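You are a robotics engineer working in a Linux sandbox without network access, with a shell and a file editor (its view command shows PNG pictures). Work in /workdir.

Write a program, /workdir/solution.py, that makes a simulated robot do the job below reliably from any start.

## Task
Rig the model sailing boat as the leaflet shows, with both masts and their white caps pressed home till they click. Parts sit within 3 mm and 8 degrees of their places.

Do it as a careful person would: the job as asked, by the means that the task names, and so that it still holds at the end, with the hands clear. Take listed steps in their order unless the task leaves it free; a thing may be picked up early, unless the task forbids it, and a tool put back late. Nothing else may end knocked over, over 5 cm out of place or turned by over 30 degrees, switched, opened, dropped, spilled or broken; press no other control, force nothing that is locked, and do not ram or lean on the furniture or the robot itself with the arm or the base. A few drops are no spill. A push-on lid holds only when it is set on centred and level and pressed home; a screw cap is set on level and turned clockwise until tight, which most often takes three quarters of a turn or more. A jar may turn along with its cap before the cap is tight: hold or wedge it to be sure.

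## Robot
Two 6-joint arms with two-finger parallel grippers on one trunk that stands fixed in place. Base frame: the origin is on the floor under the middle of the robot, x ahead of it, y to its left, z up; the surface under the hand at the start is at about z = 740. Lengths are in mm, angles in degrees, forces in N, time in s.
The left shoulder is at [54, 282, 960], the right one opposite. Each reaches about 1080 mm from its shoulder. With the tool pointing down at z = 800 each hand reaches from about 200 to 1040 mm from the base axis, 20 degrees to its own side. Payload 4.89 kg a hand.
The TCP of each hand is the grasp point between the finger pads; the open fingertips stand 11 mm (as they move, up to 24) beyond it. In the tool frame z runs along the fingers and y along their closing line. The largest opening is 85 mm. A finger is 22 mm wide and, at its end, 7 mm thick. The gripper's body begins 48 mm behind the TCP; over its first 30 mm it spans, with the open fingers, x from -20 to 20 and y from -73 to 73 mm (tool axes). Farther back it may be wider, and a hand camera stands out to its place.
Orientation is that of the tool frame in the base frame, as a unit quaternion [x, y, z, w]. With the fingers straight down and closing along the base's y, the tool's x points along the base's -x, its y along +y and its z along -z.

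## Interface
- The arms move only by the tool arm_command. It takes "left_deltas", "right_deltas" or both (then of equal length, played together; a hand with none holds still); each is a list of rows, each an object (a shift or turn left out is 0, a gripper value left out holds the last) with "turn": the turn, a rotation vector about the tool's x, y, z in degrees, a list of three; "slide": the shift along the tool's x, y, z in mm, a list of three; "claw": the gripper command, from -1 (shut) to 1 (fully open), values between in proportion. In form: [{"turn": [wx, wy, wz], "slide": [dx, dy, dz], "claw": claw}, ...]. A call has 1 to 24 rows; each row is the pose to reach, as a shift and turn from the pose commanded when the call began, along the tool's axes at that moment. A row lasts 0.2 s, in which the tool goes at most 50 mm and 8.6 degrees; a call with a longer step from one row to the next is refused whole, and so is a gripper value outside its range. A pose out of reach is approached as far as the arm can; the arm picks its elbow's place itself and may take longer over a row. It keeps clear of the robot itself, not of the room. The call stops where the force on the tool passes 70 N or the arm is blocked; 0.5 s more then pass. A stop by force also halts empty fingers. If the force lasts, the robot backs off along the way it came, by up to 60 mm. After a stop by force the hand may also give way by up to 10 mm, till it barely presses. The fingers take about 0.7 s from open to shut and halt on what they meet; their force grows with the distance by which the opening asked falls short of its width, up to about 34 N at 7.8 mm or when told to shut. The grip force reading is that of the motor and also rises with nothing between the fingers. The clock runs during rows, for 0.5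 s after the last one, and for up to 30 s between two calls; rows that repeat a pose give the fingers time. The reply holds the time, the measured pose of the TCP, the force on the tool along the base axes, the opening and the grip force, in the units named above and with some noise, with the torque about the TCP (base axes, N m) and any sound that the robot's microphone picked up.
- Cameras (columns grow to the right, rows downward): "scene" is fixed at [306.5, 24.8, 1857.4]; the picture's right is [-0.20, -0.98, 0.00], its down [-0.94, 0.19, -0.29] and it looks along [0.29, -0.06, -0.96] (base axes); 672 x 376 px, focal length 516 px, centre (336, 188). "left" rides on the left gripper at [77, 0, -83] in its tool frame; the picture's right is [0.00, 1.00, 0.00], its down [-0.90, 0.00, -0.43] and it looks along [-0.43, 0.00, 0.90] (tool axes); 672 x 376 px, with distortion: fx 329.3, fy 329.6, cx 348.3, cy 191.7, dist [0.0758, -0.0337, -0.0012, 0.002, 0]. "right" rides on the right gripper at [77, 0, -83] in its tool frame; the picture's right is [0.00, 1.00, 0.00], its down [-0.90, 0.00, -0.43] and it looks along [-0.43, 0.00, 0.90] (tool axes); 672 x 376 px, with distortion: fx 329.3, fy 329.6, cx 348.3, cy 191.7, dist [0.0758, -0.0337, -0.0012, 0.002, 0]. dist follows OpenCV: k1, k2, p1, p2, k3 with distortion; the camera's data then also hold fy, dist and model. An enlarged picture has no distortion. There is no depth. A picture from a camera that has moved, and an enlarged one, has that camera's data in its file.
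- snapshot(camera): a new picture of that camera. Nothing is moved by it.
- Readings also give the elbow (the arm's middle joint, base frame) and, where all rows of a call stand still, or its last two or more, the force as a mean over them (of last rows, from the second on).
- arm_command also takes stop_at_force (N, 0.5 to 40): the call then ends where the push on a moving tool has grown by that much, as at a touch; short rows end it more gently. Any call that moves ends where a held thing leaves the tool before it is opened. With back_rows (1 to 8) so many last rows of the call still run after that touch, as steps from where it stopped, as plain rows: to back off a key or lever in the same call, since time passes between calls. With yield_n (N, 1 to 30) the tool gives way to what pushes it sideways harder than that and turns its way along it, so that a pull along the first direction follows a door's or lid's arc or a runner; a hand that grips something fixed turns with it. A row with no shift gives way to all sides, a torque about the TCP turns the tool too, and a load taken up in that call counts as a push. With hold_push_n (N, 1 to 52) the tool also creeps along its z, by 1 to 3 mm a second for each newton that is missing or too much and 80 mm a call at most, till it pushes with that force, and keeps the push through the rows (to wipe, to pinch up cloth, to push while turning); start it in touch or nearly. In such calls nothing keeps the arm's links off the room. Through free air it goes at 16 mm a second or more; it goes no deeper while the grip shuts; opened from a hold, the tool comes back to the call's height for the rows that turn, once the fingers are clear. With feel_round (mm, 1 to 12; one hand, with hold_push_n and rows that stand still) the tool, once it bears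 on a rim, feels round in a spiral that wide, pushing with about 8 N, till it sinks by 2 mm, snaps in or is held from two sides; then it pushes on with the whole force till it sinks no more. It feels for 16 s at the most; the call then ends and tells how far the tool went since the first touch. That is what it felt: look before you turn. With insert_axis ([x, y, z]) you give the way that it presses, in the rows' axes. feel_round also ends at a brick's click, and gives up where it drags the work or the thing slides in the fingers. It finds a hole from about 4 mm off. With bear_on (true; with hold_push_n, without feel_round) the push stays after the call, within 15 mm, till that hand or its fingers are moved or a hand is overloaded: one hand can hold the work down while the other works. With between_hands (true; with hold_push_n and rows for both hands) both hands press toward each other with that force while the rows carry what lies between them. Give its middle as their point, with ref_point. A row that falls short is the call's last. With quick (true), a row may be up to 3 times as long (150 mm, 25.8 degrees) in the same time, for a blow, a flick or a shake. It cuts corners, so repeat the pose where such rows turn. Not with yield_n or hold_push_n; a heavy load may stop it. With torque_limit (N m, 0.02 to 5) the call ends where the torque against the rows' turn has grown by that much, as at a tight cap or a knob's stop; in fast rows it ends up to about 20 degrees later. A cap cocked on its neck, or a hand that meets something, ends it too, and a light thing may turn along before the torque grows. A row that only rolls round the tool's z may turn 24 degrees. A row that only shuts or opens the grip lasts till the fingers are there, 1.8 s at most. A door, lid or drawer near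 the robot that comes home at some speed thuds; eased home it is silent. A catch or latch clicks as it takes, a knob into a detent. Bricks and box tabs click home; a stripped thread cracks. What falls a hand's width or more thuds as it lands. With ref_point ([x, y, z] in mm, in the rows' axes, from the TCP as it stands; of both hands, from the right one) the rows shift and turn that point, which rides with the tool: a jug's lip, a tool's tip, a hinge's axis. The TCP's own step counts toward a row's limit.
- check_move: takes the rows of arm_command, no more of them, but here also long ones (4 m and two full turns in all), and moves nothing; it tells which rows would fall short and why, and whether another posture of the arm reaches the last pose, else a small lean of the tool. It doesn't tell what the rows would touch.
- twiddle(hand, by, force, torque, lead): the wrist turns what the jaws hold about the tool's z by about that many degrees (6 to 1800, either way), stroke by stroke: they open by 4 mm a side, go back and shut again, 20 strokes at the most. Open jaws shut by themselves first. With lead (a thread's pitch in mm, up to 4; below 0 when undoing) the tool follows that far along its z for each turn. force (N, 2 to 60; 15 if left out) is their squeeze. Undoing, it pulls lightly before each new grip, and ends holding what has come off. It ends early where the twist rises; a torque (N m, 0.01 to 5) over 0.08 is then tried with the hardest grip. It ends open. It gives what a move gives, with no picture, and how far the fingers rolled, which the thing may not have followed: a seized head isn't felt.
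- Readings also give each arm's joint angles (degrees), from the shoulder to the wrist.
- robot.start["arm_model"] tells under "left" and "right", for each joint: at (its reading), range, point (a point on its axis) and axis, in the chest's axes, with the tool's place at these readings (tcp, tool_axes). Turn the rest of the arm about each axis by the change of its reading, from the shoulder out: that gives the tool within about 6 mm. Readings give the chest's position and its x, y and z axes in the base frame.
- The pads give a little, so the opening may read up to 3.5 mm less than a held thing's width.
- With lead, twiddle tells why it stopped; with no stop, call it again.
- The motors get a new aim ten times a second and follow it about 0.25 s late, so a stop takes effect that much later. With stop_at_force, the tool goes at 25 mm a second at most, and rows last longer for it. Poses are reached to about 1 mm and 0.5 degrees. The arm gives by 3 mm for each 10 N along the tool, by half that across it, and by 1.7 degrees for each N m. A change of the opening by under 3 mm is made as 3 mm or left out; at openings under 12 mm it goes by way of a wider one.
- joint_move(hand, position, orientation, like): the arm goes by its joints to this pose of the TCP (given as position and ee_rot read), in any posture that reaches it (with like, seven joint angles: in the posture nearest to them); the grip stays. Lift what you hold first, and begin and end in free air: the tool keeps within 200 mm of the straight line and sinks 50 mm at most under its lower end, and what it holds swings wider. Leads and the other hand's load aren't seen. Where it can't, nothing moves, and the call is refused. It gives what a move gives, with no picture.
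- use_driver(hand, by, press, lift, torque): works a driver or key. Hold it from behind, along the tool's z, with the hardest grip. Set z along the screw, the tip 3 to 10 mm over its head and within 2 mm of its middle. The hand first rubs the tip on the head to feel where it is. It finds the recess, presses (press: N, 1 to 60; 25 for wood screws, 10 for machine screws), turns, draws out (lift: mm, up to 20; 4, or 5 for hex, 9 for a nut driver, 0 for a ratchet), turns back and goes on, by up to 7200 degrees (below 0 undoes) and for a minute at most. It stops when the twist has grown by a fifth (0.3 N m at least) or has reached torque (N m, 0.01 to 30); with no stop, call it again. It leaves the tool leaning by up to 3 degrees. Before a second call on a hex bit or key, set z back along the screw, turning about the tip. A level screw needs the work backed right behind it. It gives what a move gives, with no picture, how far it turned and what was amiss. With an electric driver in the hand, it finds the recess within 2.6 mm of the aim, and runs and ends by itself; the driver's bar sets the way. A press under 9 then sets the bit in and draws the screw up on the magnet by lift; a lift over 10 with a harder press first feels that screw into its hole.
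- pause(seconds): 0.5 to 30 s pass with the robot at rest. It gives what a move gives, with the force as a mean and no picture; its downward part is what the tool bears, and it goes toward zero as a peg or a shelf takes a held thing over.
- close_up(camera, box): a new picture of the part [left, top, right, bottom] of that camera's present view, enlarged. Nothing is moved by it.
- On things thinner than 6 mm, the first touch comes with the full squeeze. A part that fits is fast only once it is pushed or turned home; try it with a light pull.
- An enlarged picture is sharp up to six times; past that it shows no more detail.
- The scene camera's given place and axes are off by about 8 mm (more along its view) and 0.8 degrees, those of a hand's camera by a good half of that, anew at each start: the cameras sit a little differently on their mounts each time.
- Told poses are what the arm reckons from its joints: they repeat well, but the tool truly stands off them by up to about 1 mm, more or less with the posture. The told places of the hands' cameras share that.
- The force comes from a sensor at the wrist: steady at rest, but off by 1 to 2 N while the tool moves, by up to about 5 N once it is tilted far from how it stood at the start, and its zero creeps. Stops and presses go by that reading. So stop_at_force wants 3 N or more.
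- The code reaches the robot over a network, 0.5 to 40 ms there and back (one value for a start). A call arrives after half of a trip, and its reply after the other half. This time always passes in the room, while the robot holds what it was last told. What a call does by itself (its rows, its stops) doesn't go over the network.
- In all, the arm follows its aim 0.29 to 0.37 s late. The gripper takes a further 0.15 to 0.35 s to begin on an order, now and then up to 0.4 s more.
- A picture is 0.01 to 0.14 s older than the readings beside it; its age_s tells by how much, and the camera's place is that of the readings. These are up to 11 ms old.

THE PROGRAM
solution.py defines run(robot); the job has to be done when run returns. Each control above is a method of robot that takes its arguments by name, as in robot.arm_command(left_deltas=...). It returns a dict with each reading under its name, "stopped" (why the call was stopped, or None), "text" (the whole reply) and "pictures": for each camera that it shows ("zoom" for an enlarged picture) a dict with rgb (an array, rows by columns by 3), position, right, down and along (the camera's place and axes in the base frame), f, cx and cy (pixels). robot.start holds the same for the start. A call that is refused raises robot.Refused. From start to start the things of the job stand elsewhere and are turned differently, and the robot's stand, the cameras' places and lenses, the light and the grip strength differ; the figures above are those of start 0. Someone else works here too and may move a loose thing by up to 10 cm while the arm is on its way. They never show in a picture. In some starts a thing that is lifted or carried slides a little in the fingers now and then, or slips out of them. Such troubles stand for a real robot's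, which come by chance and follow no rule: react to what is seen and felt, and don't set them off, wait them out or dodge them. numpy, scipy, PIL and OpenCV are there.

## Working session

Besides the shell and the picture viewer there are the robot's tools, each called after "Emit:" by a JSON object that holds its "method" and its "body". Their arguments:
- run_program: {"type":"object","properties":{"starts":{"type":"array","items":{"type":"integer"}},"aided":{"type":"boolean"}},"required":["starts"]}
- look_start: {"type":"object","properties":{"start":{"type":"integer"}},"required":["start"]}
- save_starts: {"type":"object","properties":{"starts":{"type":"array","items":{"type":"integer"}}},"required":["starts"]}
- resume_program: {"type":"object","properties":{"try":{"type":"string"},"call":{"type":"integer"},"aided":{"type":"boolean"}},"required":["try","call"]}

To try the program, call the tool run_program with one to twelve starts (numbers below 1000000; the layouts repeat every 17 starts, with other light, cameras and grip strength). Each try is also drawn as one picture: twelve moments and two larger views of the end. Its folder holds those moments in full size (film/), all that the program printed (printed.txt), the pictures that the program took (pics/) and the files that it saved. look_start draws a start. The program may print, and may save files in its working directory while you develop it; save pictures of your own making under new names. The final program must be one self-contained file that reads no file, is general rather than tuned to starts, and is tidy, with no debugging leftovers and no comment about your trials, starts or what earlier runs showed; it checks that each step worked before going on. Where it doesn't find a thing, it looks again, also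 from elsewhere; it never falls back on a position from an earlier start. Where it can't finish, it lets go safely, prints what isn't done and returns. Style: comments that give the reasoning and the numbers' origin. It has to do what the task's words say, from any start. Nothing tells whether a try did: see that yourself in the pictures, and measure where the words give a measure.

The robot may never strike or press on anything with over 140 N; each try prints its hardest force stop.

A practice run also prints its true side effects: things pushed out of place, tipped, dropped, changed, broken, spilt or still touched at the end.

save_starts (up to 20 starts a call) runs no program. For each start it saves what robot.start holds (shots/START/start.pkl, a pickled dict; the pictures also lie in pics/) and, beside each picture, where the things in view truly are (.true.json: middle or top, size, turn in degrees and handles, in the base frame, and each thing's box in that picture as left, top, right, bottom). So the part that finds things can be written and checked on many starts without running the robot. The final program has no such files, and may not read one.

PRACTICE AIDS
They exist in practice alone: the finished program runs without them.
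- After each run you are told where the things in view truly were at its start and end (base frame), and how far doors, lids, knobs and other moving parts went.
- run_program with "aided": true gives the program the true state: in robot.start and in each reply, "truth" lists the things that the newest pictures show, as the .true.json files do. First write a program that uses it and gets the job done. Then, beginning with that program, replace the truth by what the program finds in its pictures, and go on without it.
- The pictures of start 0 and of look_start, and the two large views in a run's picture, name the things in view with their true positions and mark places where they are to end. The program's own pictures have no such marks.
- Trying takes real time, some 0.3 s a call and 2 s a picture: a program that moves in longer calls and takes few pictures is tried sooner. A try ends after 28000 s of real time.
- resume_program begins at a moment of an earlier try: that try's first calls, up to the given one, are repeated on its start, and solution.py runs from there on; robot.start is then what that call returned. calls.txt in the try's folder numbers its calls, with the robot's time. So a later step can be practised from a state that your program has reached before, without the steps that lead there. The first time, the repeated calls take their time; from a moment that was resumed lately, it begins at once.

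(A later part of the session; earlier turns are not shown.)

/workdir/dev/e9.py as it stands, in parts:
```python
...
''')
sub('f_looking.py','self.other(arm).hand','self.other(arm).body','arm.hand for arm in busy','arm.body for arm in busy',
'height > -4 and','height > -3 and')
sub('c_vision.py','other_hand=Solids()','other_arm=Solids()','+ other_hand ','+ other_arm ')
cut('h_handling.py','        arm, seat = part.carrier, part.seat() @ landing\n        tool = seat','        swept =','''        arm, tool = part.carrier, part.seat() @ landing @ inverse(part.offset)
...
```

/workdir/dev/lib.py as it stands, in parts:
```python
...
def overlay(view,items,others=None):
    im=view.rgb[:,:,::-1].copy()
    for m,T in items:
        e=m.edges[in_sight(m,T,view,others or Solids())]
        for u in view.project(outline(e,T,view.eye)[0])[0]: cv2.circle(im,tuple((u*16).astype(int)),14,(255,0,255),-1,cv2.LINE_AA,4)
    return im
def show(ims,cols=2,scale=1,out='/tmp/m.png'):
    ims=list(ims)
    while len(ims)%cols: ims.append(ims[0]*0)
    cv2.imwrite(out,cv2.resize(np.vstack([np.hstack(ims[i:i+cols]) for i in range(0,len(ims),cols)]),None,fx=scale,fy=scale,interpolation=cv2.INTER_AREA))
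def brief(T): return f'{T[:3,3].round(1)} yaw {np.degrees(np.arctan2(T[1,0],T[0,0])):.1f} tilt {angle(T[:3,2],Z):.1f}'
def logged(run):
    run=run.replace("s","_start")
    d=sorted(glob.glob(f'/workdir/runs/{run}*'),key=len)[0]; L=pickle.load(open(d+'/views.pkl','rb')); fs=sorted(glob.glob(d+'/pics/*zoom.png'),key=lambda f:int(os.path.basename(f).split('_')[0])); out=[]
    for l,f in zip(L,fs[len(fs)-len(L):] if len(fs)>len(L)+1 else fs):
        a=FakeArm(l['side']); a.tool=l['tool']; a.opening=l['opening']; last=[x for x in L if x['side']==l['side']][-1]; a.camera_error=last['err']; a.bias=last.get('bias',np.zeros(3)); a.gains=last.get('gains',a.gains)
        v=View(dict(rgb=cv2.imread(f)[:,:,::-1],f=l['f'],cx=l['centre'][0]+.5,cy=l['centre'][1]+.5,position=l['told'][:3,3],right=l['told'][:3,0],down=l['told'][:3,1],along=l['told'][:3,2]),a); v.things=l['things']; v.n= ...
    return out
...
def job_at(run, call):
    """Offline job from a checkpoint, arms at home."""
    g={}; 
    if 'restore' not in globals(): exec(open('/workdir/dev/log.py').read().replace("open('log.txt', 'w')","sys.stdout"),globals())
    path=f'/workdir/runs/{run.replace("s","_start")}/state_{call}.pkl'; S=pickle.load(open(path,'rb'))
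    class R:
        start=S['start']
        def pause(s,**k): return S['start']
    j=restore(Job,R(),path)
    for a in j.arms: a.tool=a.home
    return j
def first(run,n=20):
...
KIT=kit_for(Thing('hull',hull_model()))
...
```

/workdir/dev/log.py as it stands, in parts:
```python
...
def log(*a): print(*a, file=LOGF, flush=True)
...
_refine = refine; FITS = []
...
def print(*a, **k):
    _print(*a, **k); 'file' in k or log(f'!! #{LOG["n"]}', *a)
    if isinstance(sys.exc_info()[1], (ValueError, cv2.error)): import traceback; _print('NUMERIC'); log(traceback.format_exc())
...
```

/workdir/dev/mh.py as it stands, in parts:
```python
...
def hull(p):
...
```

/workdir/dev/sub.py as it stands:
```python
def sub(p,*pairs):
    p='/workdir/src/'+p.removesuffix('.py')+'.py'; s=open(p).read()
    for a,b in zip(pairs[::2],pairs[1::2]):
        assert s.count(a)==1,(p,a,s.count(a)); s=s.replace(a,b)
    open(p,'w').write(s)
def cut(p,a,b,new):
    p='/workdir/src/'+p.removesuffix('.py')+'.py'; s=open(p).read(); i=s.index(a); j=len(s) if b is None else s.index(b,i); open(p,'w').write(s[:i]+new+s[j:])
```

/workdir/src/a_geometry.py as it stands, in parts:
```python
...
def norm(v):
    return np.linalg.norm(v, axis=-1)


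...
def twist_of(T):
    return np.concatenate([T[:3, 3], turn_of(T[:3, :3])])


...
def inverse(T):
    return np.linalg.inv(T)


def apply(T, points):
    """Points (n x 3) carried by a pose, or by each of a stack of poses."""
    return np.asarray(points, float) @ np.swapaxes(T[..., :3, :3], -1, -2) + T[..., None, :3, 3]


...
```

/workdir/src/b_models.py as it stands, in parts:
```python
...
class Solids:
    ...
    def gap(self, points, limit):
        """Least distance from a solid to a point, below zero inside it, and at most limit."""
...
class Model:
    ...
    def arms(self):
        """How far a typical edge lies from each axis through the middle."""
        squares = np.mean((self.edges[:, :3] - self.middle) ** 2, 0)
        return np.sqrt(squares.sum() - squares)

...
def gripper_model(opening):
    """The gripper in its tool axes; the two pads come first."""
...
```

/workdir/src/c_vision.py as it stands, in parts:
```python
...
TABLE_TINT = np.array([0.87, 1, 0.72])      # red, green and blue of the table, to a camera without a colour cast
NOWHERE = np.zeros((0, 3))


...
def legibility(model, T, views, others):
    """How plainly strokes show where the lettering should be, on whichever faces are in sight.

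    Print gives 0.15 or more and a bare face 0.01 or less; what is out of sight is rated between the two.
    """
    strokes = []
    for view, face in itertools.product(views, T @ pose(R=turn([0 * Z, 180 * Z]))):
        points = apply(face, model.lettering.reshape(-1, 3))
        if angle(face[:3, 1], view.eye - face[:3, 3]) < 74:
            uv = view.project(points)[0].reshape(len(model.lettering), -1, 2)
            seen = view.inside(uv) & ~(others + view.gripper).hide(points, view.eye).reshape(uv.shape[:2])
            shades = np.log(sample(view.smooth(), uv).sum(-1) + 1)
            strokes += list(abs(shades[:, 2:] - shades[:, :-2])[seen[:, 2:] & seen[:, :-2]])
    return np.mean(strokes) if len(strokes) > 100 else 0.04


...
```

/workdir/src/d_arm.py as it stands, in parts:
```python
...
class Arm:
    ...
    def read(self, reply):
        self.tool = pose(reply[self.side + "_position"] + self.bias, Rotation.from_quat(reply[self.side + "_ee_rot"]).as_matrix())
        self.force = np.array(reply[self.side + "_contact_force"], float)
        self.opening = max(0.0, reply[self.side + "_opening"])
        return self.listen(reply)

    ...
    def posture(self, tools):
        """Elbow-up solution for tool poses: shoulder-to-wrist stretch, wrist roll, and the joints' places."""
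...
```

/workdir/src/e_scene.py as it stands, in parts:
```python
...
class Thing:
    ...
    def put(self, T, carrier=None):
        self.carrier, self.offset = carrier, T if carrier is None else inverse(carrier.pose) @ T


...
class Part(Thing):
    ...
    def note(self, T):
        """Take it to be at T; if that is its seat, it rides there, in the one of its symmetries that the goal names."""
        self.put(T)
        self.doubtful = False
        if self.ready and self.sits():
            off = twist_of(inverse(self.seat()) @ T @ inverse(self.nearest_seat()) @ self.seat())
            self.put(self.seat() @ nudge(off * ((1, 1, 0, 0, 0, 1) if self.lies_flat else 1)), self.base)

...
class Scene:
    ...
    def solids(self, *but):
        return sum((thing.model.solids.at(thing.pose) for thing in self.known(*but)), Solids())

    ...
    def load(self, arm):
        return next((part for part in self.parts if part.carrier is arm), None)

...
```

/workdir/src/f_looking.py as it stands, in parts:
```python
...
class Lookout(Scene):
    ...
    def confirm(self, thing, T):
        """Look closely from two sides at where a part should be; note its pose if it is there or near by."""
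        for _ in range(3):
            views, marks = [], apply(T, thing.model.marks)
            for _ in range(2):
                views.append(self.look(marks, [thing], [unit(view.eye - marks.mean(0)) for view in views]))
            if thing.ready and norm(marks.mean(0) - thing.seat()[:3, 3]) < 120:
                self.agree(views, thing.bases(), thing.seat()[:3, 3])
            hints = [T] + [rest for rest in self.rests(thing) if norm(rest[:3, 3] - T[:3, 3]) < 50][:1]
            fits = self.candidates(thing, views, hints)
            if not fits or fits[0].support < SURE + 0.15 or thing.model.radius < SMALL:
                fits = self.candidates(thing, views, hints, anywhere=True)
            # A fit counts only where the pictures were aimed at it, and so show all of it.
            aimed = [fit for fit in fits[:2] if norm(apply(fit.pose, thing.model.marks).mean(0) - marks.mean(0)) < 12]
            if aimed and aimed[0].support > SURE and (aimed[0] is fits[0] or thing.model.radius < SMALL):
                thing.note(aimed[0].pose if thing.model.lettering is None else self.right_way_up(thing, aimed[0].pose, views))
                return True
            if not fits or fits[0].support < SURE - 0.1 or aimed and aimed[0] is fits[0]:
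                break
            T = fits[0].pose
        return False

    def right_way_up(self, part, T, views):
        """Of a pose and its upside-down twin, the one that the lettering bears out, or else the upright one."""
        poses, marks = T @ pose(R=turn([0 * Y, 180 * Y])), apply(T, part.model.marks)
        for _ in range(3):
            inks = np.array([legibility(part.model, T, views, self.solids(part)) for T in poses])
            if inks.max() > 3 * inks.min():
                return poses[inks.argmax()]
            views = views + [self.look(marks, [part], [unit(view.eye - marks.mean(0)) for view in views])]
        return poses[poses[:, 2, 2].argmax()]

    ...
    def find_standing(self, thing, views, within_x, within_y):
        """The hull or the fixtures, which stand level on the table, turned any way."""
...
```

```bash
cd /workdir; cut -c1-200 runs/036_start78/log.txt | head -60
```

```text
  hull [669.   64.7 740.4] yaw 89.8 tilt 0.1
  cand name board v5-6  [0.74 0.41 0.43] [737.8  66.  774.3] yaw 89.8 tilt 0.0 0.6s
  cand name board v5-6 any [0.58 0.55 0.51] [712.8  85.5 767.6] yaw 89.8 tilt 90.0 2.0s
  cand name board v7-8  [0.78] [712.8  85.9 766.9] yaw 89.7 tilt 90.0 0.4s
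  ink 0.009
  ink 0.158
  audit name board v3-8 False [-21.5 -23.5  -9.3 -90.1  -0.1  -0.1]
!! #144 advance: no way was found to grip the name board
  hull [668.8  64.8 740.5] yaw 89.8 tilt 0.2
== recovered call 152 t=305
  cand name board v12-13  [0.78] [713.   85.2 765.7] yaw -90.0 tilt 61.5 0.4s
  ink 0.212
  ink 0.032
!! #156 advance: no way was found to grip the name board
  hull [669.   64.6 740.7] yaw 89.8 tilt 0.2
== recovered call 164 t=327
   short #181 left 2.4 [ 378.62  559.41 1151.88] 682.0 [[213.0, 580.0, 1394.0], [310.0, 487.0, 1394.0], [379.0, 559.0, 1394.0]]
  cand name board v17-36 any [0.65 0.64 0.49] [461.9 212.4 751.5] yaw -90.2 tilt 90.0 3.7s
  cand name board v37-38  [0.59 0.55 0.45] [479.5 215.5 773.3] yaw 89.9 tilt 7.1 0.8s
  cand name board v37-38 any [0.77 0.66 0.42] [489.5 190.6 775.3] yaw -89.9 tilt 9.6 2.2s
  cand name board v39-40  [0.42 0.25 0.31] [497.1 190.6 774.7] yaw -90.8 tilt 18.8 0.9s
  cand name board v39-40 any [0.55 0.53 0.53] [510.  210.6 751. ] yaw -89.9 tilt 90.0 2.6s
  cand name board v41-42  [0.61 0.61 0.48] [482.3 207.7 779.2] yaw 90.1 tilt 0.0 1.0s
  cand name board v41-42 any [0.64 0.65 0.64] [464.  213.9 759.1] yaw -90.3 tilt 75.7 2.6s
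  cand name board v43-44  [0.7  0.6  0.38] [473.2 217.  773.2] yaw 89.9 tilt 9.3 1.1s
  cand name board v43-44 any [0.63 0.54 0.53] [472.7 217.1 773.2] yaw 89.8 tilt 7.7 2.8s
  ink 0.024
  ink 0.004
 plan name board cost 8 1s left pt [49.  0. 14.] w6 c0 tilt 8  left pt [49.  0. 14.] w6 c0 tilt 6
   short #213 right 3.7 [ 382.18 -560.91 1147.12] 678.0 [[217.0, -583.0, 1389.0], [313.0, -490.0, 1389.0], [382.0, -562.0, 1389.0]]
  cand name board v45-45  [0.86 0.76 0.57] [472.7 198.  786.3] yaw 88.7 tilt 11.8 0.3s
!! #216 advance: the name board is not where it was
  hull [668.9  64.7 740.2] yaw 89.8 tilt 0.2
== recovered call 224 t=430
  cand name board v49-50  [0.6  0.55 0.56] [481.4 217.5 771.5] yaw 88.5 tilt 15.7 1.2s
  cand name board v49-50 any [0.61 0.55 0.58] [493.  211.6 764.8] yaw 89.4 tilt 13.7 2.9s
  cand name board v51-52  [0.65 0.5  0.29] [467.5 216.4 782.6] yaw 88.6 tilt 2.4 1.3s
  cand name board v51-52 any [0.7  0.62 0.53] [474.  218.3 763. ] yaw 89.6 tilt 172.6 3.0s
  cand name board v53-54  [0.56 0.54 0.51] [492.7 215.3 763.6] yaw 89.9 tilt 17.0 1.0s
  cand name board v53-54 any [0.62 0.51 0.54] [484.3 225.8 775. ] yaw 89.9 tilt 13.9 2.6s
  cand name board v55-57 any [0.56 0.51 0.51] [456.8 224.  751.1] yaw -90.1 tilt 90.0 3.4s
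  cand name board v58-59  [0.56 0.46] [460.  222.9 751. ] yaw -90.0 tilt 90.0 1.1s
  cand name board v58-59 any [0.57 0.68 0.67] [460.1 222.9 751. ] yaw -90.0 tilt 90.0 2.8s
  cand name board v60-61  [0.67 0.56 0.49] [478.1 213.  767.9] yaw 89.7 tilt 53.3 1.1s
  cand name board v60-61 any [0.52 0.58 0.51] [473.9 208.3 762.4] yaw -90.2 tilt 30.5 2.8s
  cand name board v62-63  [0.65 0.5  0.51] [478.3 212.8 767.5] yaw 89.7 tilt 53.2 1.1s
  cand name board v62-63 any [0.67 0.57 0.52] [489.4 214.5 767. ] yaw 89.8 tilt 51.5 2.3s
  cand name board v64-65  [0.61 0.59 0.46] [482.2 209.  770. ] yaw 89.9 tilt 21.6 0.9s
  cand name board v64-65 any [0.53 0.53 0.53] [460.7 182.5 751. ] yaw -90.1 tilt 90.0 3.0s
  cand name board v66-67  [0.66 0.44 0.  ] [483.2 214.2 770. ] yaw 89.9 tilt 0.0 0.9s
  cand name board v66-67 any [0.67 0.71 0.49] [472.9 214.9 766.7] yaw 90.3 tilt 23.4 2.7s
  cand name board v68-69  [0.67 0.58 0.63] [478.  209.4 768. ] yaw 89.7 tilt 53.9 1.0s
  cand name board v68-69 any [0.6  0.69 0.67] [493.5 203.6 761.7] yaw 89.8 tilt 27.6 2.6s
  cand name board v70-71  [0.65 0.6  0.55] [485.  215.5 762.1] yaw 89.8 tilt 0.0 1.2s
  cand name board v70-71 any [0.65 0.6  0.58] [485.  215.5 762.1] yaw 89.8 tilt 0.0 3.0s
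  cand name board v72-73  [0.39] [482.8 215.8 764.9] yaw 89.7 tilt 0.3 0.7s
  cand name board v72-73 any [0.68 0.62 0.51] [456.3 215.  754.4] yaw 89.8 tilt 90.0 2.1s
  cand name board v74-93 any [0.48 0.46 0.42] [483.6 215.9 766.8] yaw 89.7 tilt 0.0 3.6s
   short #306 right 2.1 [ 381.58 -559.91 1151.42] 680.0 [[216.0, -581.0, 1393.0], [312.0, -488.0, 1393.0], [381.0, -560.0, 1393.0]]
  cand name board v94-95  [0.39] [483.1 215.4 764.9] yaw 90.1 tilt 0.3 0.8s
```

```bash
cd /workdir; grep -v "^  cand\|^  ink\|short #" runs/036_start78/log.txt | cut -c1-210 | sed -n 5,90p; cd dev; cat > q.py <<'E'
from lib import *
V=logged('036s78')
b=KIT[0].model
show([overlay(V[i],[(b,V[i+2].things['name board'])]) for i in (7,8,12,13)]+[overlay(V[i],[(b,V[45].things['name board'])]) for i in (43,44)],2,0.9)
E
python3 q.py
```

```text
== recovered call 152 t=305
!! #156 advance: no way was found to grip the name board
  hull [669.   64.6 740.7] yaw 89.8 tilt 0.2
== recovered call 164 t=327
 plan name board cost 8 1s left pt [49.  0. 14.] w6 c0 tilt 8  left pt [49.  0. 14.] w6 c0 tilt 6
!! #216 advance: the name board is not where it was
  hull [668.9  64.7 740.2] yaw 89.8 tilt 0.2
== recovered call 224 t=430
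 plan name board cost 22 0s right pt [-49.   0.  14.] w6 c0 tilt 15  right pt [-49.   0.  14.] w6 c0 tilt 10
   shut empty #335
!! #336 advance: the fingers missed the name board
  hull [669.   64.8 740.6] yaw 89.9 tilt 0.2
== recovered call 346 t=672
 plan name board cost 20 0s left pt [49.  0. 14.] w6 c0 tilt 0  left pt [49.  0. 14.] w6 c0 tilt 6
!! #395 advance: the name board is not where it was
  hull [669.   64.6 740.8] yaw 89.8 tilt 0.2
== recovered call 403 t=757
!! #429 advance: no way was found to grip the name board
  hull [668.9  64.6 740.4] yaw 89.8 tilt 0.3
== recovered call 437 t=838
 plan name board cost 56 2s left pt [49.  0. 14.] w6 c0 tilt 59  left pt [49.  0. 14.] w6 c0 tilt 31
   #551  [553.1, 308.8, 833.0] F[-7.6, 13.0, 37.9] o16.6 
   #552  [552.4, 309.9, 834.1] F[-1.7, 2.7, -0.4] o16.6 F by as much as was asked; the commanded pose now lies on th
!! #552 advance: the left arm fell short of its goal
  hull [668.8  64.9 740.7] yaw 89.8 tilt 0.2
== recovered call 560 t=1040
!! #584 advance: no way was found to grip the name board
  hull [668.9  64.9 740.8] yaw 89.8 tilt 0.2
== recovered call 592 t=1104
 plan name board cost 94 1s right pt [-49.   0.  14.] w6 c0 tilt 22 stage [ 591.  -146.8 1148.7] yaw -170.5 tilt 106.7 left pt [49.  0. 14.] w6 c0 tilt 6
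!! #637 advance: the name board is not where it was
  hull [668.8  64.6 740.7] yaw 89.9 tilt 0.1
== recovered call 646 t=1184
 plan name board cost 67 2s left pt [49.  0. 14.] w6 c0 tilt 58  left pt [49.  0. 14.] w6 c0 tilt 31
   #766  [555.9, 306.7, 831.2] F[-8.2, 14.6, 32.0] o15.5 
   #767  [554.4, 306.6, 833.5] F[-1.4, 2.1, -0.3] o15.5 F by as much as was asked; the commanded pose now lies on th
!! #767 advance: the left arm fell short of its goal
  hull [669.1  64.6 740.6] yaw 89.8 tilt 0.2
== recovered call 775 t=1394
!! #916 advance: the name board was not found
  hull [668.8  64.7 740.8] yaw 89.9 tilt 0.2
== recovered call 926 t=1620
 plan name board cost 79 2s left pt [49.  0. 14.] w6 c0 tilt 54  left pt [49.  0. 14.] w6 c0 tilt 18
!! #1007 advance: the name board is not where it was
  hull [677.   67.3 740.7] yaw 86.8 tilt 0.2
== recovered call 1016 t=1780
   #1037  [595.6, 454.2, 905.8] F[-4.2, 2.3, 1.9] o60.5 the force on the tool passed its limit at 95 N (the readings
!! #1037 advance: the left arm was stopped on its way
  hull [677.   67.4 740.5] yaw 86.9 tilt 0.1
== recovered call 1045 t=1834
!! #1060 advance: no way was found to grip the name board
  hull [676.7  67.5 740.8] yaw 86.8 tilt 0.2
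== recovered call 1068 t=1883
 plan name board cost 68 1s right pt [-42.   0.   0.] w32 c3 tilt 6 stage [825.9   4.2 743. ] yaw 94.5 tilt 90.0 
!! #1115 advance: the name board is not where it was
  hull [676.9  67.5 740.4] yaw 87.0 tilt 0.2
== recovered call 1124 t=1967
 plan name board cost 85 2s left pt [49.  0. 14.] w6 c0 tilt 55  left pt [49.  0. 14.] w6 c0 tilt 18
!! #1145 advance: the name board is not where it was
  hull [681.6  68.5 740.6] yaw 85.2 tilt 0.0
== recovered call 1154 t=2030
  hull [681.7  68.6 740.4] yaw 85.2 tilt 0.1
!! #1163 left: ['name board']
```

View /tmp/m.png

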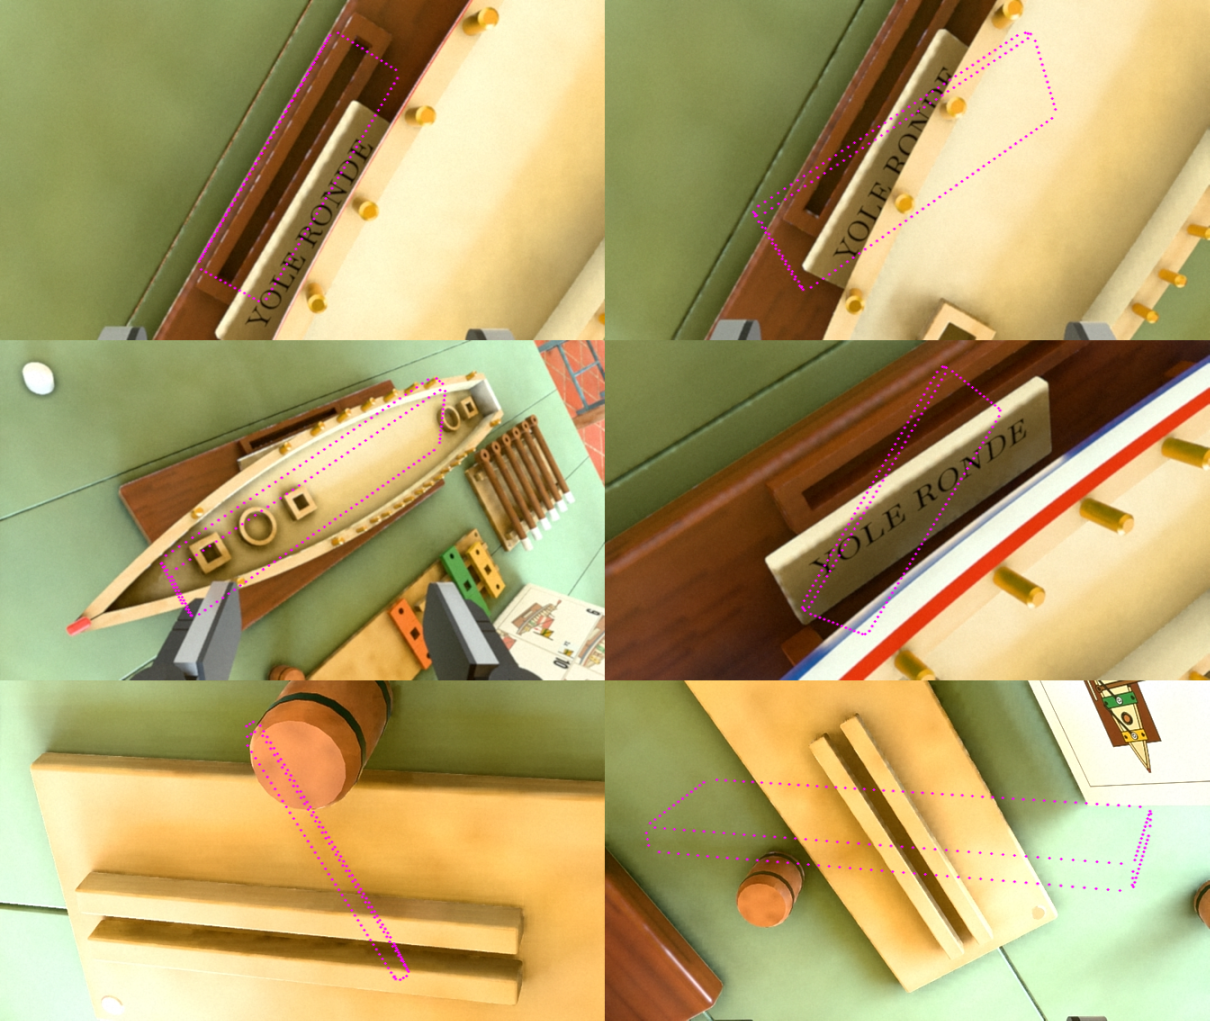

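```bash
cd /workdir; grep -n "^1003\|^1004\|^1005\|^1006\|^1007\|^1008\|^1036\|^1037" runs/036_start78/calls.txt | cut -c1-260; grep -n -B8 -A1 "#1007" runs/036_start78/log.txt | cut -c1-180; echo; echo true inks; cat runs/032_*/log.txt runs/034_*/log.txt | grep "^  ink" | awk '{printf "%s%s",$2,(NR%2?"/":" ")}'; echo; echo 036; grep "^  ink" runs/036_start78/log.txt | awk '{printf "%s%s",$2,(NR%2?"/":" ")}'; echo; sed -n 175,286p src/e_scene.py
```

```text
1003:1003 1748.8 s close_up
1004:1004 1758.9 s arm_command
1005:1005 1759.8 s arm_command
1006:1006 1764.3 s arm_command
1007:1007 1764.4 s close_up
1008:1008 1765.7 s pause
1036:1036 1821.5 s close_up
1037:1037 1823.1 s arm_command
263-  cand name board v460-461  [0.5  0.51 0.34] [478.8 226.3 765.6] yaw 90.5 tilt 0.0 0.9s
264-  cand name board v460-461 any [0.53 0.51 0.42] [472.7 210.5 764.1] yaw 89.9 tilt 0.0 2.4s
265-  cand name board v462-463  [0.62 0.64 0.52] [492.9 195.6 762.9] yaw 90.1 tilt 52.8 0.7s
266-  cand name board v462-463 any [0.68 0.58 0.57] [489.2 213.3 768. ] yaw 90.1 tilt 52.5 2.1s
267-  ink 0.023
268-  ink 0.007
269- plan name board cost 79 2s left pt [49.  0. 14.] w6 c0 tilt 54  left pt [49.  0. 14.] w6 c0 tilt 18
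270-  cand name board v464-464  [0.48 0.   0.  ] [489.  213.8 768.2] yaw 90.0 tilt 52.4 0.2s
271:!! #1007 advance: the name board is not where it was
272-  hull [677.   67.3 740.7] yaw 86.8 tilt 0.2

true inks
0.040/0.040 0.040/0.040 0.228/0.027 0.040/0.040 0.040/0.040 0.328/0.023 0.040/0.040 0.122/0.036 0.040/0.040 0.040/0.040 0.317/0.030 0.040/0.040 0.040/0.040 0.216/0.018 0.040/0.040 0.274/0.023 0.040/0.040 0.040/0.040 0.159/0.010 0.057/0.055 0.057/0.055 0.057/0.055 0.040/0.040 0.309/0.008 0.001/0.222 0.233/0.001 0.223/0.001 0.216/0.001 0.233/0.001 0.230/0.001 0.224/0.001 0.227/0.001 0.218/0.001 0.223/0.001 0.227/0.001 0.226/0.001 0.229/0.001 0.225/0.001 0.040/0.040 0.040/0.040 0.137/0.009 0.040/0.040 0.040/0.040 0.158/0.014 0.040/0.040 0.087/0.026 0.040/0.040 0.040/0.040 0.157/0.017 0.040/0.040 0.040/0.040 0.241/0.026 0.040/0.040 0.040/0.040 0.247/0.020 0.040/0.040 0.267/0.010 0.040/0.040 0.040/0.040 0.024/0.203 0.040/0.040 0.040/0.040 0.234/0.031 0.040/0.040 0.040/0.040 0.040/0.040 0.040/0.040 0.040/0.040 0.040/0.040 0.040/0.040 0.040/0.040 0.183/0.029 0.040/0.040 0.040/0.040 0.209/0.013 0.040/0.040 0.040/0.040 0.253/0.013 0.040/0.040 0.273/0.023 0.040/0.040 0.040/0.040 0.183/0.017 0.040/0.040 0.184/0.034 0.040/0.040 0.040/0.040 0.270/0.010 0.040/0.040 0.146/0.028 0.040/0.040 0.040/0.040 0.207/0.015 0.040/0.040 0.079/0.012 0.040/0.040 0.040/0.040 0.179/0.009 
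036
0.009/0.158 0.212/0.032 0.024/0.004 0.040/0.040 0.008/0.006 0.007/0.007 0.015/0.007 0.012/0.006 0.011/0.006 0.005/0.023 0.009/0.010 0.006/0.011 0.006/0.013 0.007/0.005 0.007/0.005 0.007/0.005 0.040/0.040 0.005/0.020 0.026/0.007 0.023/0.007 0.007/0.005 0.007/0.005 0.007/0.005 0.005/0.005 0.005/0.004 0.005/0.004 0.022/0.007 
    for name, colour, thwart, socket in zip(("mainsail", "foresail"), MAST_TOP, ("green", "yellow"), MAST_SOCKETS):
        top = MAST_TOP[colour]
        grips = [*grips_at([(top - 13) * Z], radial, 12, (4, 10)), *grips_at([5.5 * Z], radial, 15, (4.5,)),
                 *grips_at([(top - 10) * Z], radial, 12, (3.3,), 30, corners), *grips_at([5.5 * Z], radial, 15, (4,), 30, corners)]
        masts.append(Part(name, mast_model(colour), thwarts[thwart], spot(0, 0, 3.5, SAIL_TURN), PEG, foot, grips,
                          rests=[spot(*socket, SOCKET_TOP, SAIL_TURN - 90) @ pose(R=turn(2 * Y))], crown=(top + 10) * Z, clicks=True))

    cap = cap_model()
    grips = [*grips_at([8 * Z], radial, 18, (3, 5.5)), *grips_at([8 * Z], radial, 18, (4.5,), 4, corners),
             *grips_at([9.2 * Z], (Z, -Z), 18.4, (0, 4), 8, corners + (0,))]
    return parts + masts + [Part(mast.name + "'s cap", cap, mast, spot(0, 0, top), 10, [0 * Z], grips, spins, crown=18.4 * Z, clicks=True)
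                            for mast, top in zip(masts, MAST_TOP.values())]


class Scene:
    """What is known of the table, and whether an arm can pass there."""

    def __init__(self, robot):
        self.robot = robot
        self.arms = [Arm(robot, "left"), Arm(robot, "right")]
        self.hull, self.fixtures = Thing("hull", hull_model()), Thing("fixtures", fixtures_model())
        self.easel, self.neighbour = Thing("easel", easel_model()), Thing("next table", neighbour_model())
        self.parts = kit_for(self.hull)

    def known(self, *but):
        things = [self.hull, self.fixtures, self.easel, self.neighbour] + self.parts
        return [thing for thing in things if thing.offset is not None and thing not in but]

    def solids(self, *but):
        return sum((thing.model.solids.at(thing.pose) for thing in self.known(*but)), Solids())

    def skin(self, *but):
        return np.vstack([NOWHERE] + [apply(thing.pose, thing.model.skin) for thing in self.known(*but)])

    def other(self, arm):
        return self.arms[1 - self.arms.index(arm)]

    def load(self, arm):
        return next((part for part in self.parts if part.carrier is arm), None)

    def on_table(self, points, margin=0.0):
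        """Which points lie over the table, and not over the easel, by a margin."""
        low, high = np.transpose([TABLE_X, TABLE_Y])
        q, (x, y, _) = apply(inverse(self.fixtures.pose), points)[:, :2], apply(inverse(self.easel.pose), points).T
        return ((q > low + margin) & (q < high - margin)).all(1) & ((x < SHEET_X + 5 - margin) | (abs(y) > 212 + margin))

    def obstacles(self, arm, *but):
        """Surface points of all that an arm must not touch, the other arm too."""
        other = self.other(arm)
        return np.vstack([self.skin(self.load(arm), *but), other.skin(other.tool, other.opening)])

    def clearance(self, arm, tools, opening, points, load=None, enough=-1e3):
        """Least gap from the arm, and from a held part, to the table and the points; 30 at the most."""
        solids = gripper_model(round(opening)).solids + (load.model.solids.at(load.offset) if load else Solids())
        corners = solids.corners().reshape(-1, 3)
        low, high, least = corners.min(0) - 30, corners.max(0) + 30, 30.0
        sparse = points[points[:, 2] > TABLE + 30][::7]
        for tool, joints in zip(tools, arm.posture(tools)[2]):
            q = (points - tool[:3, 3]) @ tool[:3, :3]
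            q = q[((q > low) & (q < high)).all(1)]
            least = min(least, apply(tool, corners)[:, 2].min() - TABLE, solids.gap(q, 30), joints[:, 2].min() - LINK - TABLE)
            for a, b in itertools.pairwise(joints):
                along = np.clip((sparse - a) @ (b - a) / np.sum((b - a) ** 2), 0, 1)
                least = min(least, norm(sparse - a - along[:, None] * (b - a)).min(initial=1e3) - LINK)
            if least < enough:
                break
        return least

    def route(self, arm, start, goal, opening):
        """Corners of a clear way to the goal: straight, else over the top, else round by the side."""
        load, points = self.load(arm), self.obstacles(arm)
        margin = min(22, self.clearance(arm, np.array([start, goal]), opening, points, load) - 1.5)
        margin = max(margin, -2) if load else margin        # a load that is hooked under something must not be dragged
        spare = min(REACH - arm.posture(start)[0], 0) - 6

        def corner(T, height, inward):
            by = inward * unit((arm.base - T[:3, 3]) * (1, 1, 0))
            return shifted(T, by + max(0, height - T[2, 3]) * Z)

        def routes():
            yield [goal]
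            for rise, inward in sorted(itertools.product(range(0, 330, 45), (0, 70, 150)), key=sum):
                height = min(start[2, 3], goal[2, 3]) + rise
                yield [corner(start, height, inward), corner(goal, height, inward), goal]
            for _ in range(150):
                a, b = (shifted(T, RANDOM.uniform((-120, -120, 0), (120, 120, 200))) for T in (start, goal))
                between = pose(RANDOM.uniform((400, -350, 950), (800, 350, 1200)), arm.between(a, b, 1e3, 40)[0, :3, :3])
                yield [a, between, b, goal] if RANDOM.random() < 0.5 else [a, b, goal]

        for corners in routes():
            tools = np.vstack([arm.between(a, b, 18) for a, b in itertools.pairwise([start] + corners)])
            if arm.reaches(tools, spare).all() and self.clearance(arm, tools, opening, points, load, margin) >= margin:
                return corners
        if start is arm.home or goal is arm.home:
            raise Blocked(f"no clear way for the {arm.side} arm")
        return self.route(arm, start, arm.home, opening) + self.route(arm, arm.home, goal, opening)

    def travel(self, arm, goal, opening=None):
        """Move through free air, setting the fingers on the way unless they hold something."""
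        loaded = self.load(arm) is not None
        corners = self.route(arm, arm.tool, goal, arm.opening if opening is None else max(opening, arm.opening))
        arm.move(*corners, step=30 if loaded else 45, opening=None if loaded else opening)

    def give_way(self, to):
        """Park the other arm; if this one bars its way, this one is parked first."""
        arm = self.other(to)
        if norm(arm.tool[:3, 3] - arm.home[:3, 3]) > 20 and not self.load(arm):
            try:
                self.travel(arm, arm.home)
            except Blocked:
                self.travel(to, to.home)
                self.travel(arm, arm.home)
```

```bash
cd /workdir; grep -n "def gripper_model" -A32 src/b_models.py; grep -n "^LINK" src/*.py; grep -n "def posture" -A22 src/d_arm.py; cd dev; cat > q.py <<'E'
from lib import *
L=pickle.load(open('/workdir/runs/036_start78/views.pkl','rb'))
j=job_at('036s78',926); l=L[464]; arm=j.arms[0]; T=l['tool']
print(l['side'],T.round(2),l['opening'])
H=apply(j.hull.pose,j.hull.model.skin)
q=apply(inverse(T),H)
print('grip gap',gripper_model(round(l['opening'])).solids.gap(q,60))
J=arm.posture(T)[2]; print(J.round())
for a,b in itertools.pairwise(J):
    al=np.clip((H-a)@(b-a)/np.sum((b-a)**2),0,1); d=norm(H-a-al[:,None]*(b-a)); print(d.min().round(),H[d.argmin()].round(),q[d.argmin()].round())
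E
python3 q.py
```

```text
436:def gripper_model(opening):
437-    """The gripper in its tool axes; the two pads come first."""
438-    m = Model(6)
439-    h, tip = opening / 2, fingertip(opening)
440-    for s in (1, -1):
441-        m.box((0, s * (h + 3.3), tip - 18.75), (22, 6.6, 37.5), edges=None)
442-    for s in (1, -1):
443-        m.box((0, s * (h + 10), tip - 24), (15, 7, 36), edges=None)
444-        m.box((0, s * (h + 8), tip - 47), (27, 14, 16), edges=None)
445-        m.link((0, s * (h + 13), tip - 43), (0, s * (h + 26), tip - 50.5), 27, 8)
446-        knuckle = (0, s * (56 + 0.1 * opening), -62 - 0.33 * opening)
447-        m.link((0, s * (h + 21), tip - 52), knuckle, 27, 20)
448-        m.link((0, s * (h + 8), tip - 54), (0, s * 13, -80), 38, 14)
449-        m.link((0, s * 20, -84), np.add(knuckle, (0, 6 * s, -2)), 20, 20)
450-    m.box((0, 0, -60), (40, 52, 24), edges=None)
451-    m.box((0, 0, -86), (40, 82, 32), edges=None)
452-    m.rod(-99 * Z, -290 * Z, 39, outline=False)
453-    m.box((-45, 0, -102), (26, 30, 42), edges=None)             # cable plug
454-    m.box((83, 0, -100), (46, 38, 42), edges=None)              # camera, with room for its mount to vary
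455-    m.link((36, 0, -124), (70, 0, -108), 16, 14)
456-    return m
src/d_arm.py:9:LINK = 62.0                 # radius that covers the links and their joint housings
73:    def posture(self, tools):
74-        """Elbow-up solution for tool poses: shoulder-to-wrist stretch, wrist roll, and the joints' places."""
75-        z = tools[..., :3, 2]
76-        hub = tools[..., :3, 3] - WRIST_TO_TCP * z - self.base
77-        radius = np.maximum(norm(hub[..., :2]), WRIST_ASIDE + 1)
78-        pan = np.arctan2(hub[..., 1], hub[..., 0]) + self.sign * np.arcsin(WRIST_ASIDE / radius)
79-        across = np.stack([-np.sin(pan), np.cos(pan), 0 * pan], -1)
80-        ahead = unit(np.cross(z, across))
81-        bend = hub - WRIST_AHEAD * ahead
82-        wrist = bend + self.sign * WRIST_ASIDE * across
83-        stretch = norm(wrist)
84-        along = np.minimum((stretch ** 2 + UPPER_ARM ** 2 - FOREARM ** 2) / (2 * stretch), UPPER_ARM)[..., None]
85-        elbow = along * unit(wrist) + np.sqrt(UPPER_ARM ** 2 - along ** 2) * np.cross(unit(wrist), across)
86-        roll = np.degrees(np.arctan2(np.sum(tools[..., :3, 1] * ahead, -1), -np.sum(tools[..., :3, 0] * ahead, -1)))
87-        # The wrist locks up when the fingers point along the elbow's axis, and the gripper meets the forearm
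88-        # when they point back at it.  These count like too far a stretch, as does coming nearer to the trunk
89-        # or the shoulders than check_move allows.
90-        front = self.base + np.stack([wrist, bend, hub, hub + WRIST_TO_TCP * z])
91-        awkward = np.max([500 * (abs(np.sum(z * across, -1)) - 0.93), 300 * (np.sum(z * unit(elbow - wrist), -1) - 0.55),
92-                          230 - stretch, 222 - radius, 157 - norm((front[-1] - self.base)[..., :2]),
93-                          257 - (front[..., 0] + 0.3 * np.maximum(self.sign * front[..., 1], -100)).min(0)], 0)
94-        shoulder = -self.sign * UPPER_ARM_ASIDE * across
95-        return np.maximum(stretch, REACH + awkward), roll, self.base + np.stack([shoulder, shoulder + elbow, elbow, wrist, bend, hub], -2)
left [[  0.2   -0.61  -0.76 562.32]
 [ -0.97  -0.01  -0.25 283.61]
 [  0.15   0.79  -0.59 823.38]
 [  0.     0.     0.     1.  ]] 15.8
grip gap 1.3276965737400468
[[  72.  283.  960.]
 [ 365.  308. 1267.]
 [ 353.  445. 1267.]
 [ 676.  473. 1046.]
 [ 688.  340. 1046.]
 [ 747.  345.  967.]]
503.0 [640. 216. 837.] [ 83. -36. -50.]
518.0 [640. 216. 837.] [ 83. -36. -50.]
263.0 [672. 308. 841.] [   2.  -54. -101.]
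208.0 [672. 308. 841.] [   2.  -54. -101.]
151.0 [672. 308. 841.] [   2.  -54. -101.]
```

```bash
cd /workdir; sed -n 1,150p src/g_planning.py
```

```text
# ---------------------------------------------------------------------------- planning
# Costs are in one made-up unit, in which leaning the hand by 14 degrees costs 1.

SLACK, TIGHT = 5.0, 2.5     # room at each pad when closing in on a part, as a rule and at the least
LOOSE = 3.5                 # and when letting it go
BACK = 60.0                 # how far off the hand waits before it closes in
RISE = 25.0                 # how far over its entry a part arrives and leaves
CRAWL = 3.0                 # how far a part under an overhang is raised before it is drawn out
REGRASP = 40.0              # cost of putting a part down, or handing it over, to grip it anew

Hold = collections.namedtuple("Hold", "arm grip landing")
# With a stage, the first hold only takes the part there: onto the table or, with a second hold, to the other hand.
# The last hold takes it on to its seat, if it has a landing.
Plan = collections.namedtuple("Plan", "cost first stage second")


def backed(tools, distance):
    return tools @ pose(-np.multiply.outer(distance, Z))


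def raised(T, height):
    return shifted(T, np.multiply.outer(height, Z))


def strain(arm, tools, rise, lean=14.0):
    """What a tool pose costs in lean and reach; infinite if it or the ways to it are out of reach."""
    stretch, roll, joints = arm.posture(tools)
    cost = (angle(tools[..., :3, 2], -Z) / lean) ** 2 + np.maximum(stretch - 740, 0) / 8 + np.maximum(abs(roll) - 120, 0) / 10
    ok = (arm.reaches(tools, 3) & arm.reaches(backed(tools, BACK)) & arm.reaches(raised(tools, rise))
          & (joints[..., 2].min(-1) > TABLE + LINK + 5))
    return np.where(ok, cost, np.inf)


def cramp(gap):
    """What a tight clearance costs; the models are good to a millimetre, and close moves stop at a touch."""
    return np.inf if gap < -0.8 else max(4 - gap, 0) ** 2 + 60 * max(0.6 - gap, 0)


def ranked(costs, extra, tries=20000):
    """Finite costs with their indices, least first, once extra(*index), which is slow to get, is added."""
    waiting = []
    for flat in np.argsort(costs, axis=None)[:tries]:
        index = np.unravel_index(flat, costs.shape)
        while waiting and waiting[0][0] <= costs[index] + 1:
            yield heapq.heappop(waiting)
        if np.isinf(costs[index]):
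            break
        total = costs[index] + extra(*index)
        if np.isfinite(total):
            heapq.heappush(waiting, (total, index))
    yield from sorted(waiting)


def fits_hand(part, grip):
    """Can the open fingers slide onto the part, and does it touch only the pads once they are shut?"""
    skin = apply(inverse(grip.tool), part.model.skin)
    way_in = (skin + np.array([0, 12, 30])[:, None, None] * Z).reshape(-1, 3)
    return (gripper_model(round(grip.width)).solids[2:].gap(skin, 3) > 1
            and gripper_model(round(grip.width + 2 * SLACK)).solids.gap(way_in, 3) > 1)


@functools.cache
def extremes(opening):
    """Corners of the pads, the cable plug and the camera: where the gripper first meets a table."""
    return gripper_model(opening).solids[[0, 1, -3, -2]].corners().reshape(-1, 3)


def hands_apart(giver, taker):
    """Least gap between two hands on one part, also while either of them comes or goes."""
    solids = gripper_model(round(giver.width + 2 * SLACK)).solids
    skin = gripper_model(round(taker.width + 2 * SLACK)).skin[::2]
    return min(solids.gap(apply(inverse(backed(giver.tool, a)) @ backed(taker.tool, b), skin), 40)
               for a, b in ((0, 0), (0, 40), (40, 0)))


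def room(scene, arm, tool, opening, points, rise):
    """What the clearance costs at a tool pose and on the ways to it, along the fingers and from rise above."""
    tools = np.vstack([backed(tool, (0, 12, 35, BACK)), raised(tool, (rise / 3, rise))])
    return cramp(scene.clearance(arm, tools, opening, points[norm(points - tool[:3, 3]) < 650], enough=-0.8))


class Planner:
    """Chooses the arm and the grip for one part, and a change of grip where one will not do.

    Options are indexed by arm (a, b), grip (g, h), landing (t) and stage (s).
    """

    def __init__(self, scene, part, ignoring=()):
        self.scene, self.part, self.arms = scene, part, scene.arms
        self.points, self.solids, self.rise = scene.skin(part, *ignoring), scene.solids(part), part.entry + RISE
        self.grips = part.grips + ([part.grip._replace(tool=inverse(part.offset))] if part.held else [])
        self.tools, self.landings = np.array([grip.tool for grip in self.grips]), part.seat() @ part.landings
        for name in ("grip_cost", "pick_cost", "place_cost"):
            setattr(self, name, functools.cache(getattr(self, name)))
        # The risks that go with a grip count half at the pick and half at the seat.
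        self.risks = risks = np.array([grip.cost + 12 * part.failures[tuple(grip.point)] for grip in self.grips]) / 2
        self.outlines = np.array([extremes(round(grip.width)) for grip in self.grips])
        self.picks = np.array([strain(arm, part.pose @ self.tools, self.rise) + risks for arm in self.arms])
        self.picks[:, apply(part.pose @ self.tools, self.outlines)[..., 2].min(1) < TABLE - 1] = np.inf
        self.places = np.array([strain(arm, self.landings @ self.tools[:, None], self.rise, 10 if part.clicks else 14) + risks[:, None]
                                for arm in self.arms])
        if len(part.twins) <= 4:        # best by the first landing, and the same way round as it lay in the kit
            t = np.arange(len(part.landings))
            self.places += 8 * (t >= len(part.twins)) + 15 * (t % len(part.twins) > 0)
        self.pinned = self.roofed(part.pose)
        if part.held:
            self.picks[:] = np.inf
            self.picks[self.arms.index(part.carrier), -1] = 0

    def grip_cost(self, g):
        return 0.0 if g == len(self.part.grips) or fits_hand(self.part, self.grips[g]) else np.inf

    def room(self, a, g, T, play=SLACK):
        opening = self.grips[g].width + 2 * play
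        cost = self.grip_cost(g) or room(self.scene, self.arms[a], T @ self.tools[g], opening, self.points, self.rise)
        return cost + (np.isfinite(cost) and self.pinch_cost(g, T))

    def pinch_cost(self, g, T):
        """The pads must not shut on something else first, such as the plate that the part lies on."""
        tool = T @ self.tools[g]
        pads = gripper_model(round(self.grips[g].width)).solids[:2].at(tool)
        return 8 * REGRASP * (pads.gap(self.points[norm(self.points - tool[:3, 3]) < 90], 1) < -0.5)

    def snags(self, poses, points):
        """Would the part itself run into the points at any of the poses?"""
        points = points[norm(points - poses[0, :3, 3]) < 2 * self.part.model.radius + BACK + 30]
        return any(self.part.model.solids.at(T).gap(points, 1) < -2 for T in poses)

    def roofed(self, T):
        return self.snags(raised(T, steps(self.part.entry + 6, self.rise, 5)), self.points)

    def pick_cost(self, a, g):
        return 0.0 if self.part.held else np.inf if self.pinned else self.room(a, g, self.part.pose)

    def place_cost(self, a, g, t):
        cost = self.room(a, g, self.landings[t], LOOSE)
        return cost + (np.isfinite(cost) and self.blindness(g, raised(self.landings[t], self.part.entry + 9)))

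    def blindness(self, g, T):
        """What it costs that the hand's camera sees little of the part at T or of its seat, or sees them side on."""
        part, tool = self.part, T @ self.tools[g]
        eye, joint = (tool @ CAMERA)[:3, 3], apply(T, part.mating)
        solids = gripper_model(round(self.grips[g].width)).solids[:-2].at(tool) + part.model.solids.at(T) + self.solids
        cost = max(angle(eye - joint.mean(0), Z) - 50, 0) * 2
        for model, at in ((part.model, T), (part.base.model, part.base.pose)):
            points = outline(model.edges, at, eye)[0]
            points = points[norm(points[:, None] - joint).min(1) < 45]
            q = apply(inverse(tool @ CAMERA), points)
```

```bash
cd /workdir/dev; cat > e.py <<'E'
from sub import *
sub('f_looking','''                thing.note(aimed[0].pose if thing.model.lettering is None else self.right_way_up(thing, aimed[0].pose, views))
                return True
''','''                T = aimed[0].pose if thing.model.lettering is None else self.right_way_up(thing, aimed[0].pose, views)
                if T is not None:
                    thing.note(T)
                return T is not None
''','''        """Of a pose and its upside-down twin, the one that the lettering bears out, or else the upright one."""
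''','''        """Of a pose and its upside-down twin, the one that the lettering bears out, or else the upright one.

        None where the face is bare: the rails of the board's holder have its size and colour.
        """
''','''            if inks.max() > 3 * inks.min():
''','''            if inks.max() < UNREAD:
                return None
            if inks.max() > 3 * inks.min():
''')
sub('c_vision','''    Print gives 0.15 or more and a bare face 0.01 or less; what is out of sight is rated between the two.
''','''    Print gives 0.08 to 0.3 and a bare face under 0.03.
''','''if len(strokes) > 100 else 0.04''','''if len(strokes) > 100 else UNREAD''',
'''NOWHERE = np.zeros((0, 3))
''','''UNREAD = 0.04                               # legibility of a face that is out of sight: between print and none
NOWHERE = np.zeros((0, 3))
''')
E
python3 e.py; cd ..; grep -h "^!!" runs/02[78]_*/log.txt runs/03[024]_*/log.txt | grep -v "rigged" | sed 's/^!! #[0-9]* //' | sort | uniq -c | sort -rn | head -50; grep -n "fixtures\|tray" runs/034_start75/log.txt | head
```

```text
     14 advance: no viewpoint
      7 advance: the right arm was stopped on its way
      7 advance: the fingers missed the orange thwart
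      6 advance: the left arm was stopped on its way
      6 advance: the foresail's cap was not found
      6 advance: the foresail's cap is not where it was
      6 advance: the fingers missed the name board
      5 advance: the aft keg is not where it was
      5 advance: no way was found to grip the name board
      5 advance: no way was found to grip the foresail's cap
      3 advance: the name board does not go into its place
      3 advance: the fingers missed the aft keg
      2 advance: the steering oar is not in the hand as it was
      2 advance: the mainsail's cap is not where it was
      2 Not done: name board
      1 take_stock: the tray and the holders were not found
      1 advance: the right arm fell short of its goal
      1 advance: the pole 1 does not go into its place
      1 advance: the name board was not found
      1 advance: the name board slipped out of the fingers
      1 advance: the name board is not where it was
      1 advance: the hull is not where it was
      1 advance: the forward keg is not where it was
      1 advance: the foresail is caught on something
      1 advance: the fingers missed the mainsail's cap
      1 advance: the fingers missed the foresail's cap
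      1 advance: the fingers met something on their way to the orange thwart
      1 advance: the fingers met something on their way to the name board
      1 advance: no clear way for the right arm
      1 Not done: foresail's cap
2:!! #55 take_stock: the tray and the holders were not found
```

```bash
cd /workdir/dev; cat > q.py <<'E'
from lib import *
V,t=first('034_start75',30)
exec(open('/workdir/dev/log.py').read().replace("open('log.txt', 'w')","sys.stdout"),globals())
import glob
st=sorted(int(f.split('_')[-1][:-4]) for f in glob.glob('/workdir/runs/034_start75/state_*.pkl'))[0]
j=job_at('034s75',st); true=j.fixtures.pose; print(st,brief(true))
for p in j.parts: p.offset=None
j.easel.offset=j.neighbour.offset=None
for k in range(5):
    j.fixtures.offset=None
    f=j.find_standing(j.fixtures,V[:20],(400,1000),(-200,200)); print(round(f.support,2),brief(f.pose))
print(_refine(j.fixtures.model,true,V[:20],trust=(8,8,2,.3,.3,3)).support)
E
python3 q.py
```

```text
134 [864.7 -74.1 740.9] yaw 0.0 tilt 0.2
!! #0 134 [864.7 -74.1 740.9] yaw 0.0 tilt 0.2
0.53 [864.7 -74.1 741. ] yaw 0.0 tilt 0.3
!! #0 0.53 [864.7 -74.1 741. ] yaw 0.0 tilt 0.3
0.53 [864.7 -74.1 741. ] yaw 0.0 tilt 0.3
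!! #0 0.53 [864.7 -74.1 741. ] yaw 0.0 tilt 0.3
0.53 [864.6 -74.1 741. ] yaw 0.0 tilt 0.3
!! #0 0.53 [864.6 -74.1 741. ] yaw 0.0 tilt 0.3
0.53 [864.7 -74.1 741. ] yaw 0.0 tilt 0.3
!! #0 0.53 [864.7 -74.1 741. ] yaw 0.0 tilt 0.3
0.53 [864.7 -74.1 740.9] yaw 0.0 tilt 0.2
!! #0 0.53 [864.7 -74.1 740.9] yaw 0.0 tilt 0.2
0.5358799721573687
!! #0 0.5358799721573687
```

```bash
cd /workdir/dev; cat > q.py <<'E'
from lib import *
import builtins
V,t=first('034_start75',30)
L=pickle.load(open('/workdir/runs/034_start75/views.pkl','rb'))
exec(open('/workdir/dev/log.py').read().replace("open('log.txt', 'w')","open('/dev/null','w')"),globals())
j=job_at('034s75',134); true=j.fixtures.pose
for s in ('left','right'):
    a=[v.arm for v in V if v.arm.side==s][0]; l=[x for x in L[30:50] if x['side']==s][0]
    print(s,twist_of(a.camera_error),twist_of(l['err']),a.bias,l['bias'],a.gains,l['gains'])
    a.camera_error,a.bias,a.gains=l['err'],l['bias'],l['gains']
print(brief(L[30]['things']['hull']),brief(j.hull.pose))
j.hull.put(L[30]['things']['hull'])
for p in j.parts: p.offset=None
j.easel.offset=j.neighbour.offset=None
out=[]
for k in range(16):
    j.fixtures.offset=None
    f=j.find_standing(j.fixtures,V[:20],(400,1000),(-200,200)); out.append(round(float(f.support),2))
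print(out)
E
time python3 q.py
```

```text
left [ 4.58 -3.35  3.9  -0.56  0.4   0.04] [ 4.53 -3.28  3.96 -0.56  0.41  0.04] [ 1.37 -0.47  0.27] [ 1.33 -0.41  0.27] [1.04 1.06 1.  ] [1.04 1.06 1.  ]
right [-2.21 -2.09  2.3   0.36  0.42  0.05] [-2.17 -2.34  2.23  0.32  0.41  0.01] [-1.37  0.47 -0.27] [-1.33  0.41 -0.27] [1.01 1.03 1.  ] [1.01 1.03 1.  ]
[662.1 -69.  740.8] yaw -93.1 tilt 0.1 [662.1 -69.2 740.7] yaw -93.1 tilt 0.1
[0.53, 0.53, 0.53, 0.54, 0.53, 0.53, 0.54, 0.53, 0.53, 0.53, 0.53, 0.54, 0.53, 0.53, 0.53, 0.53]
real	9m28.243s
user	11m27.299s
sys	0m23.297s
```

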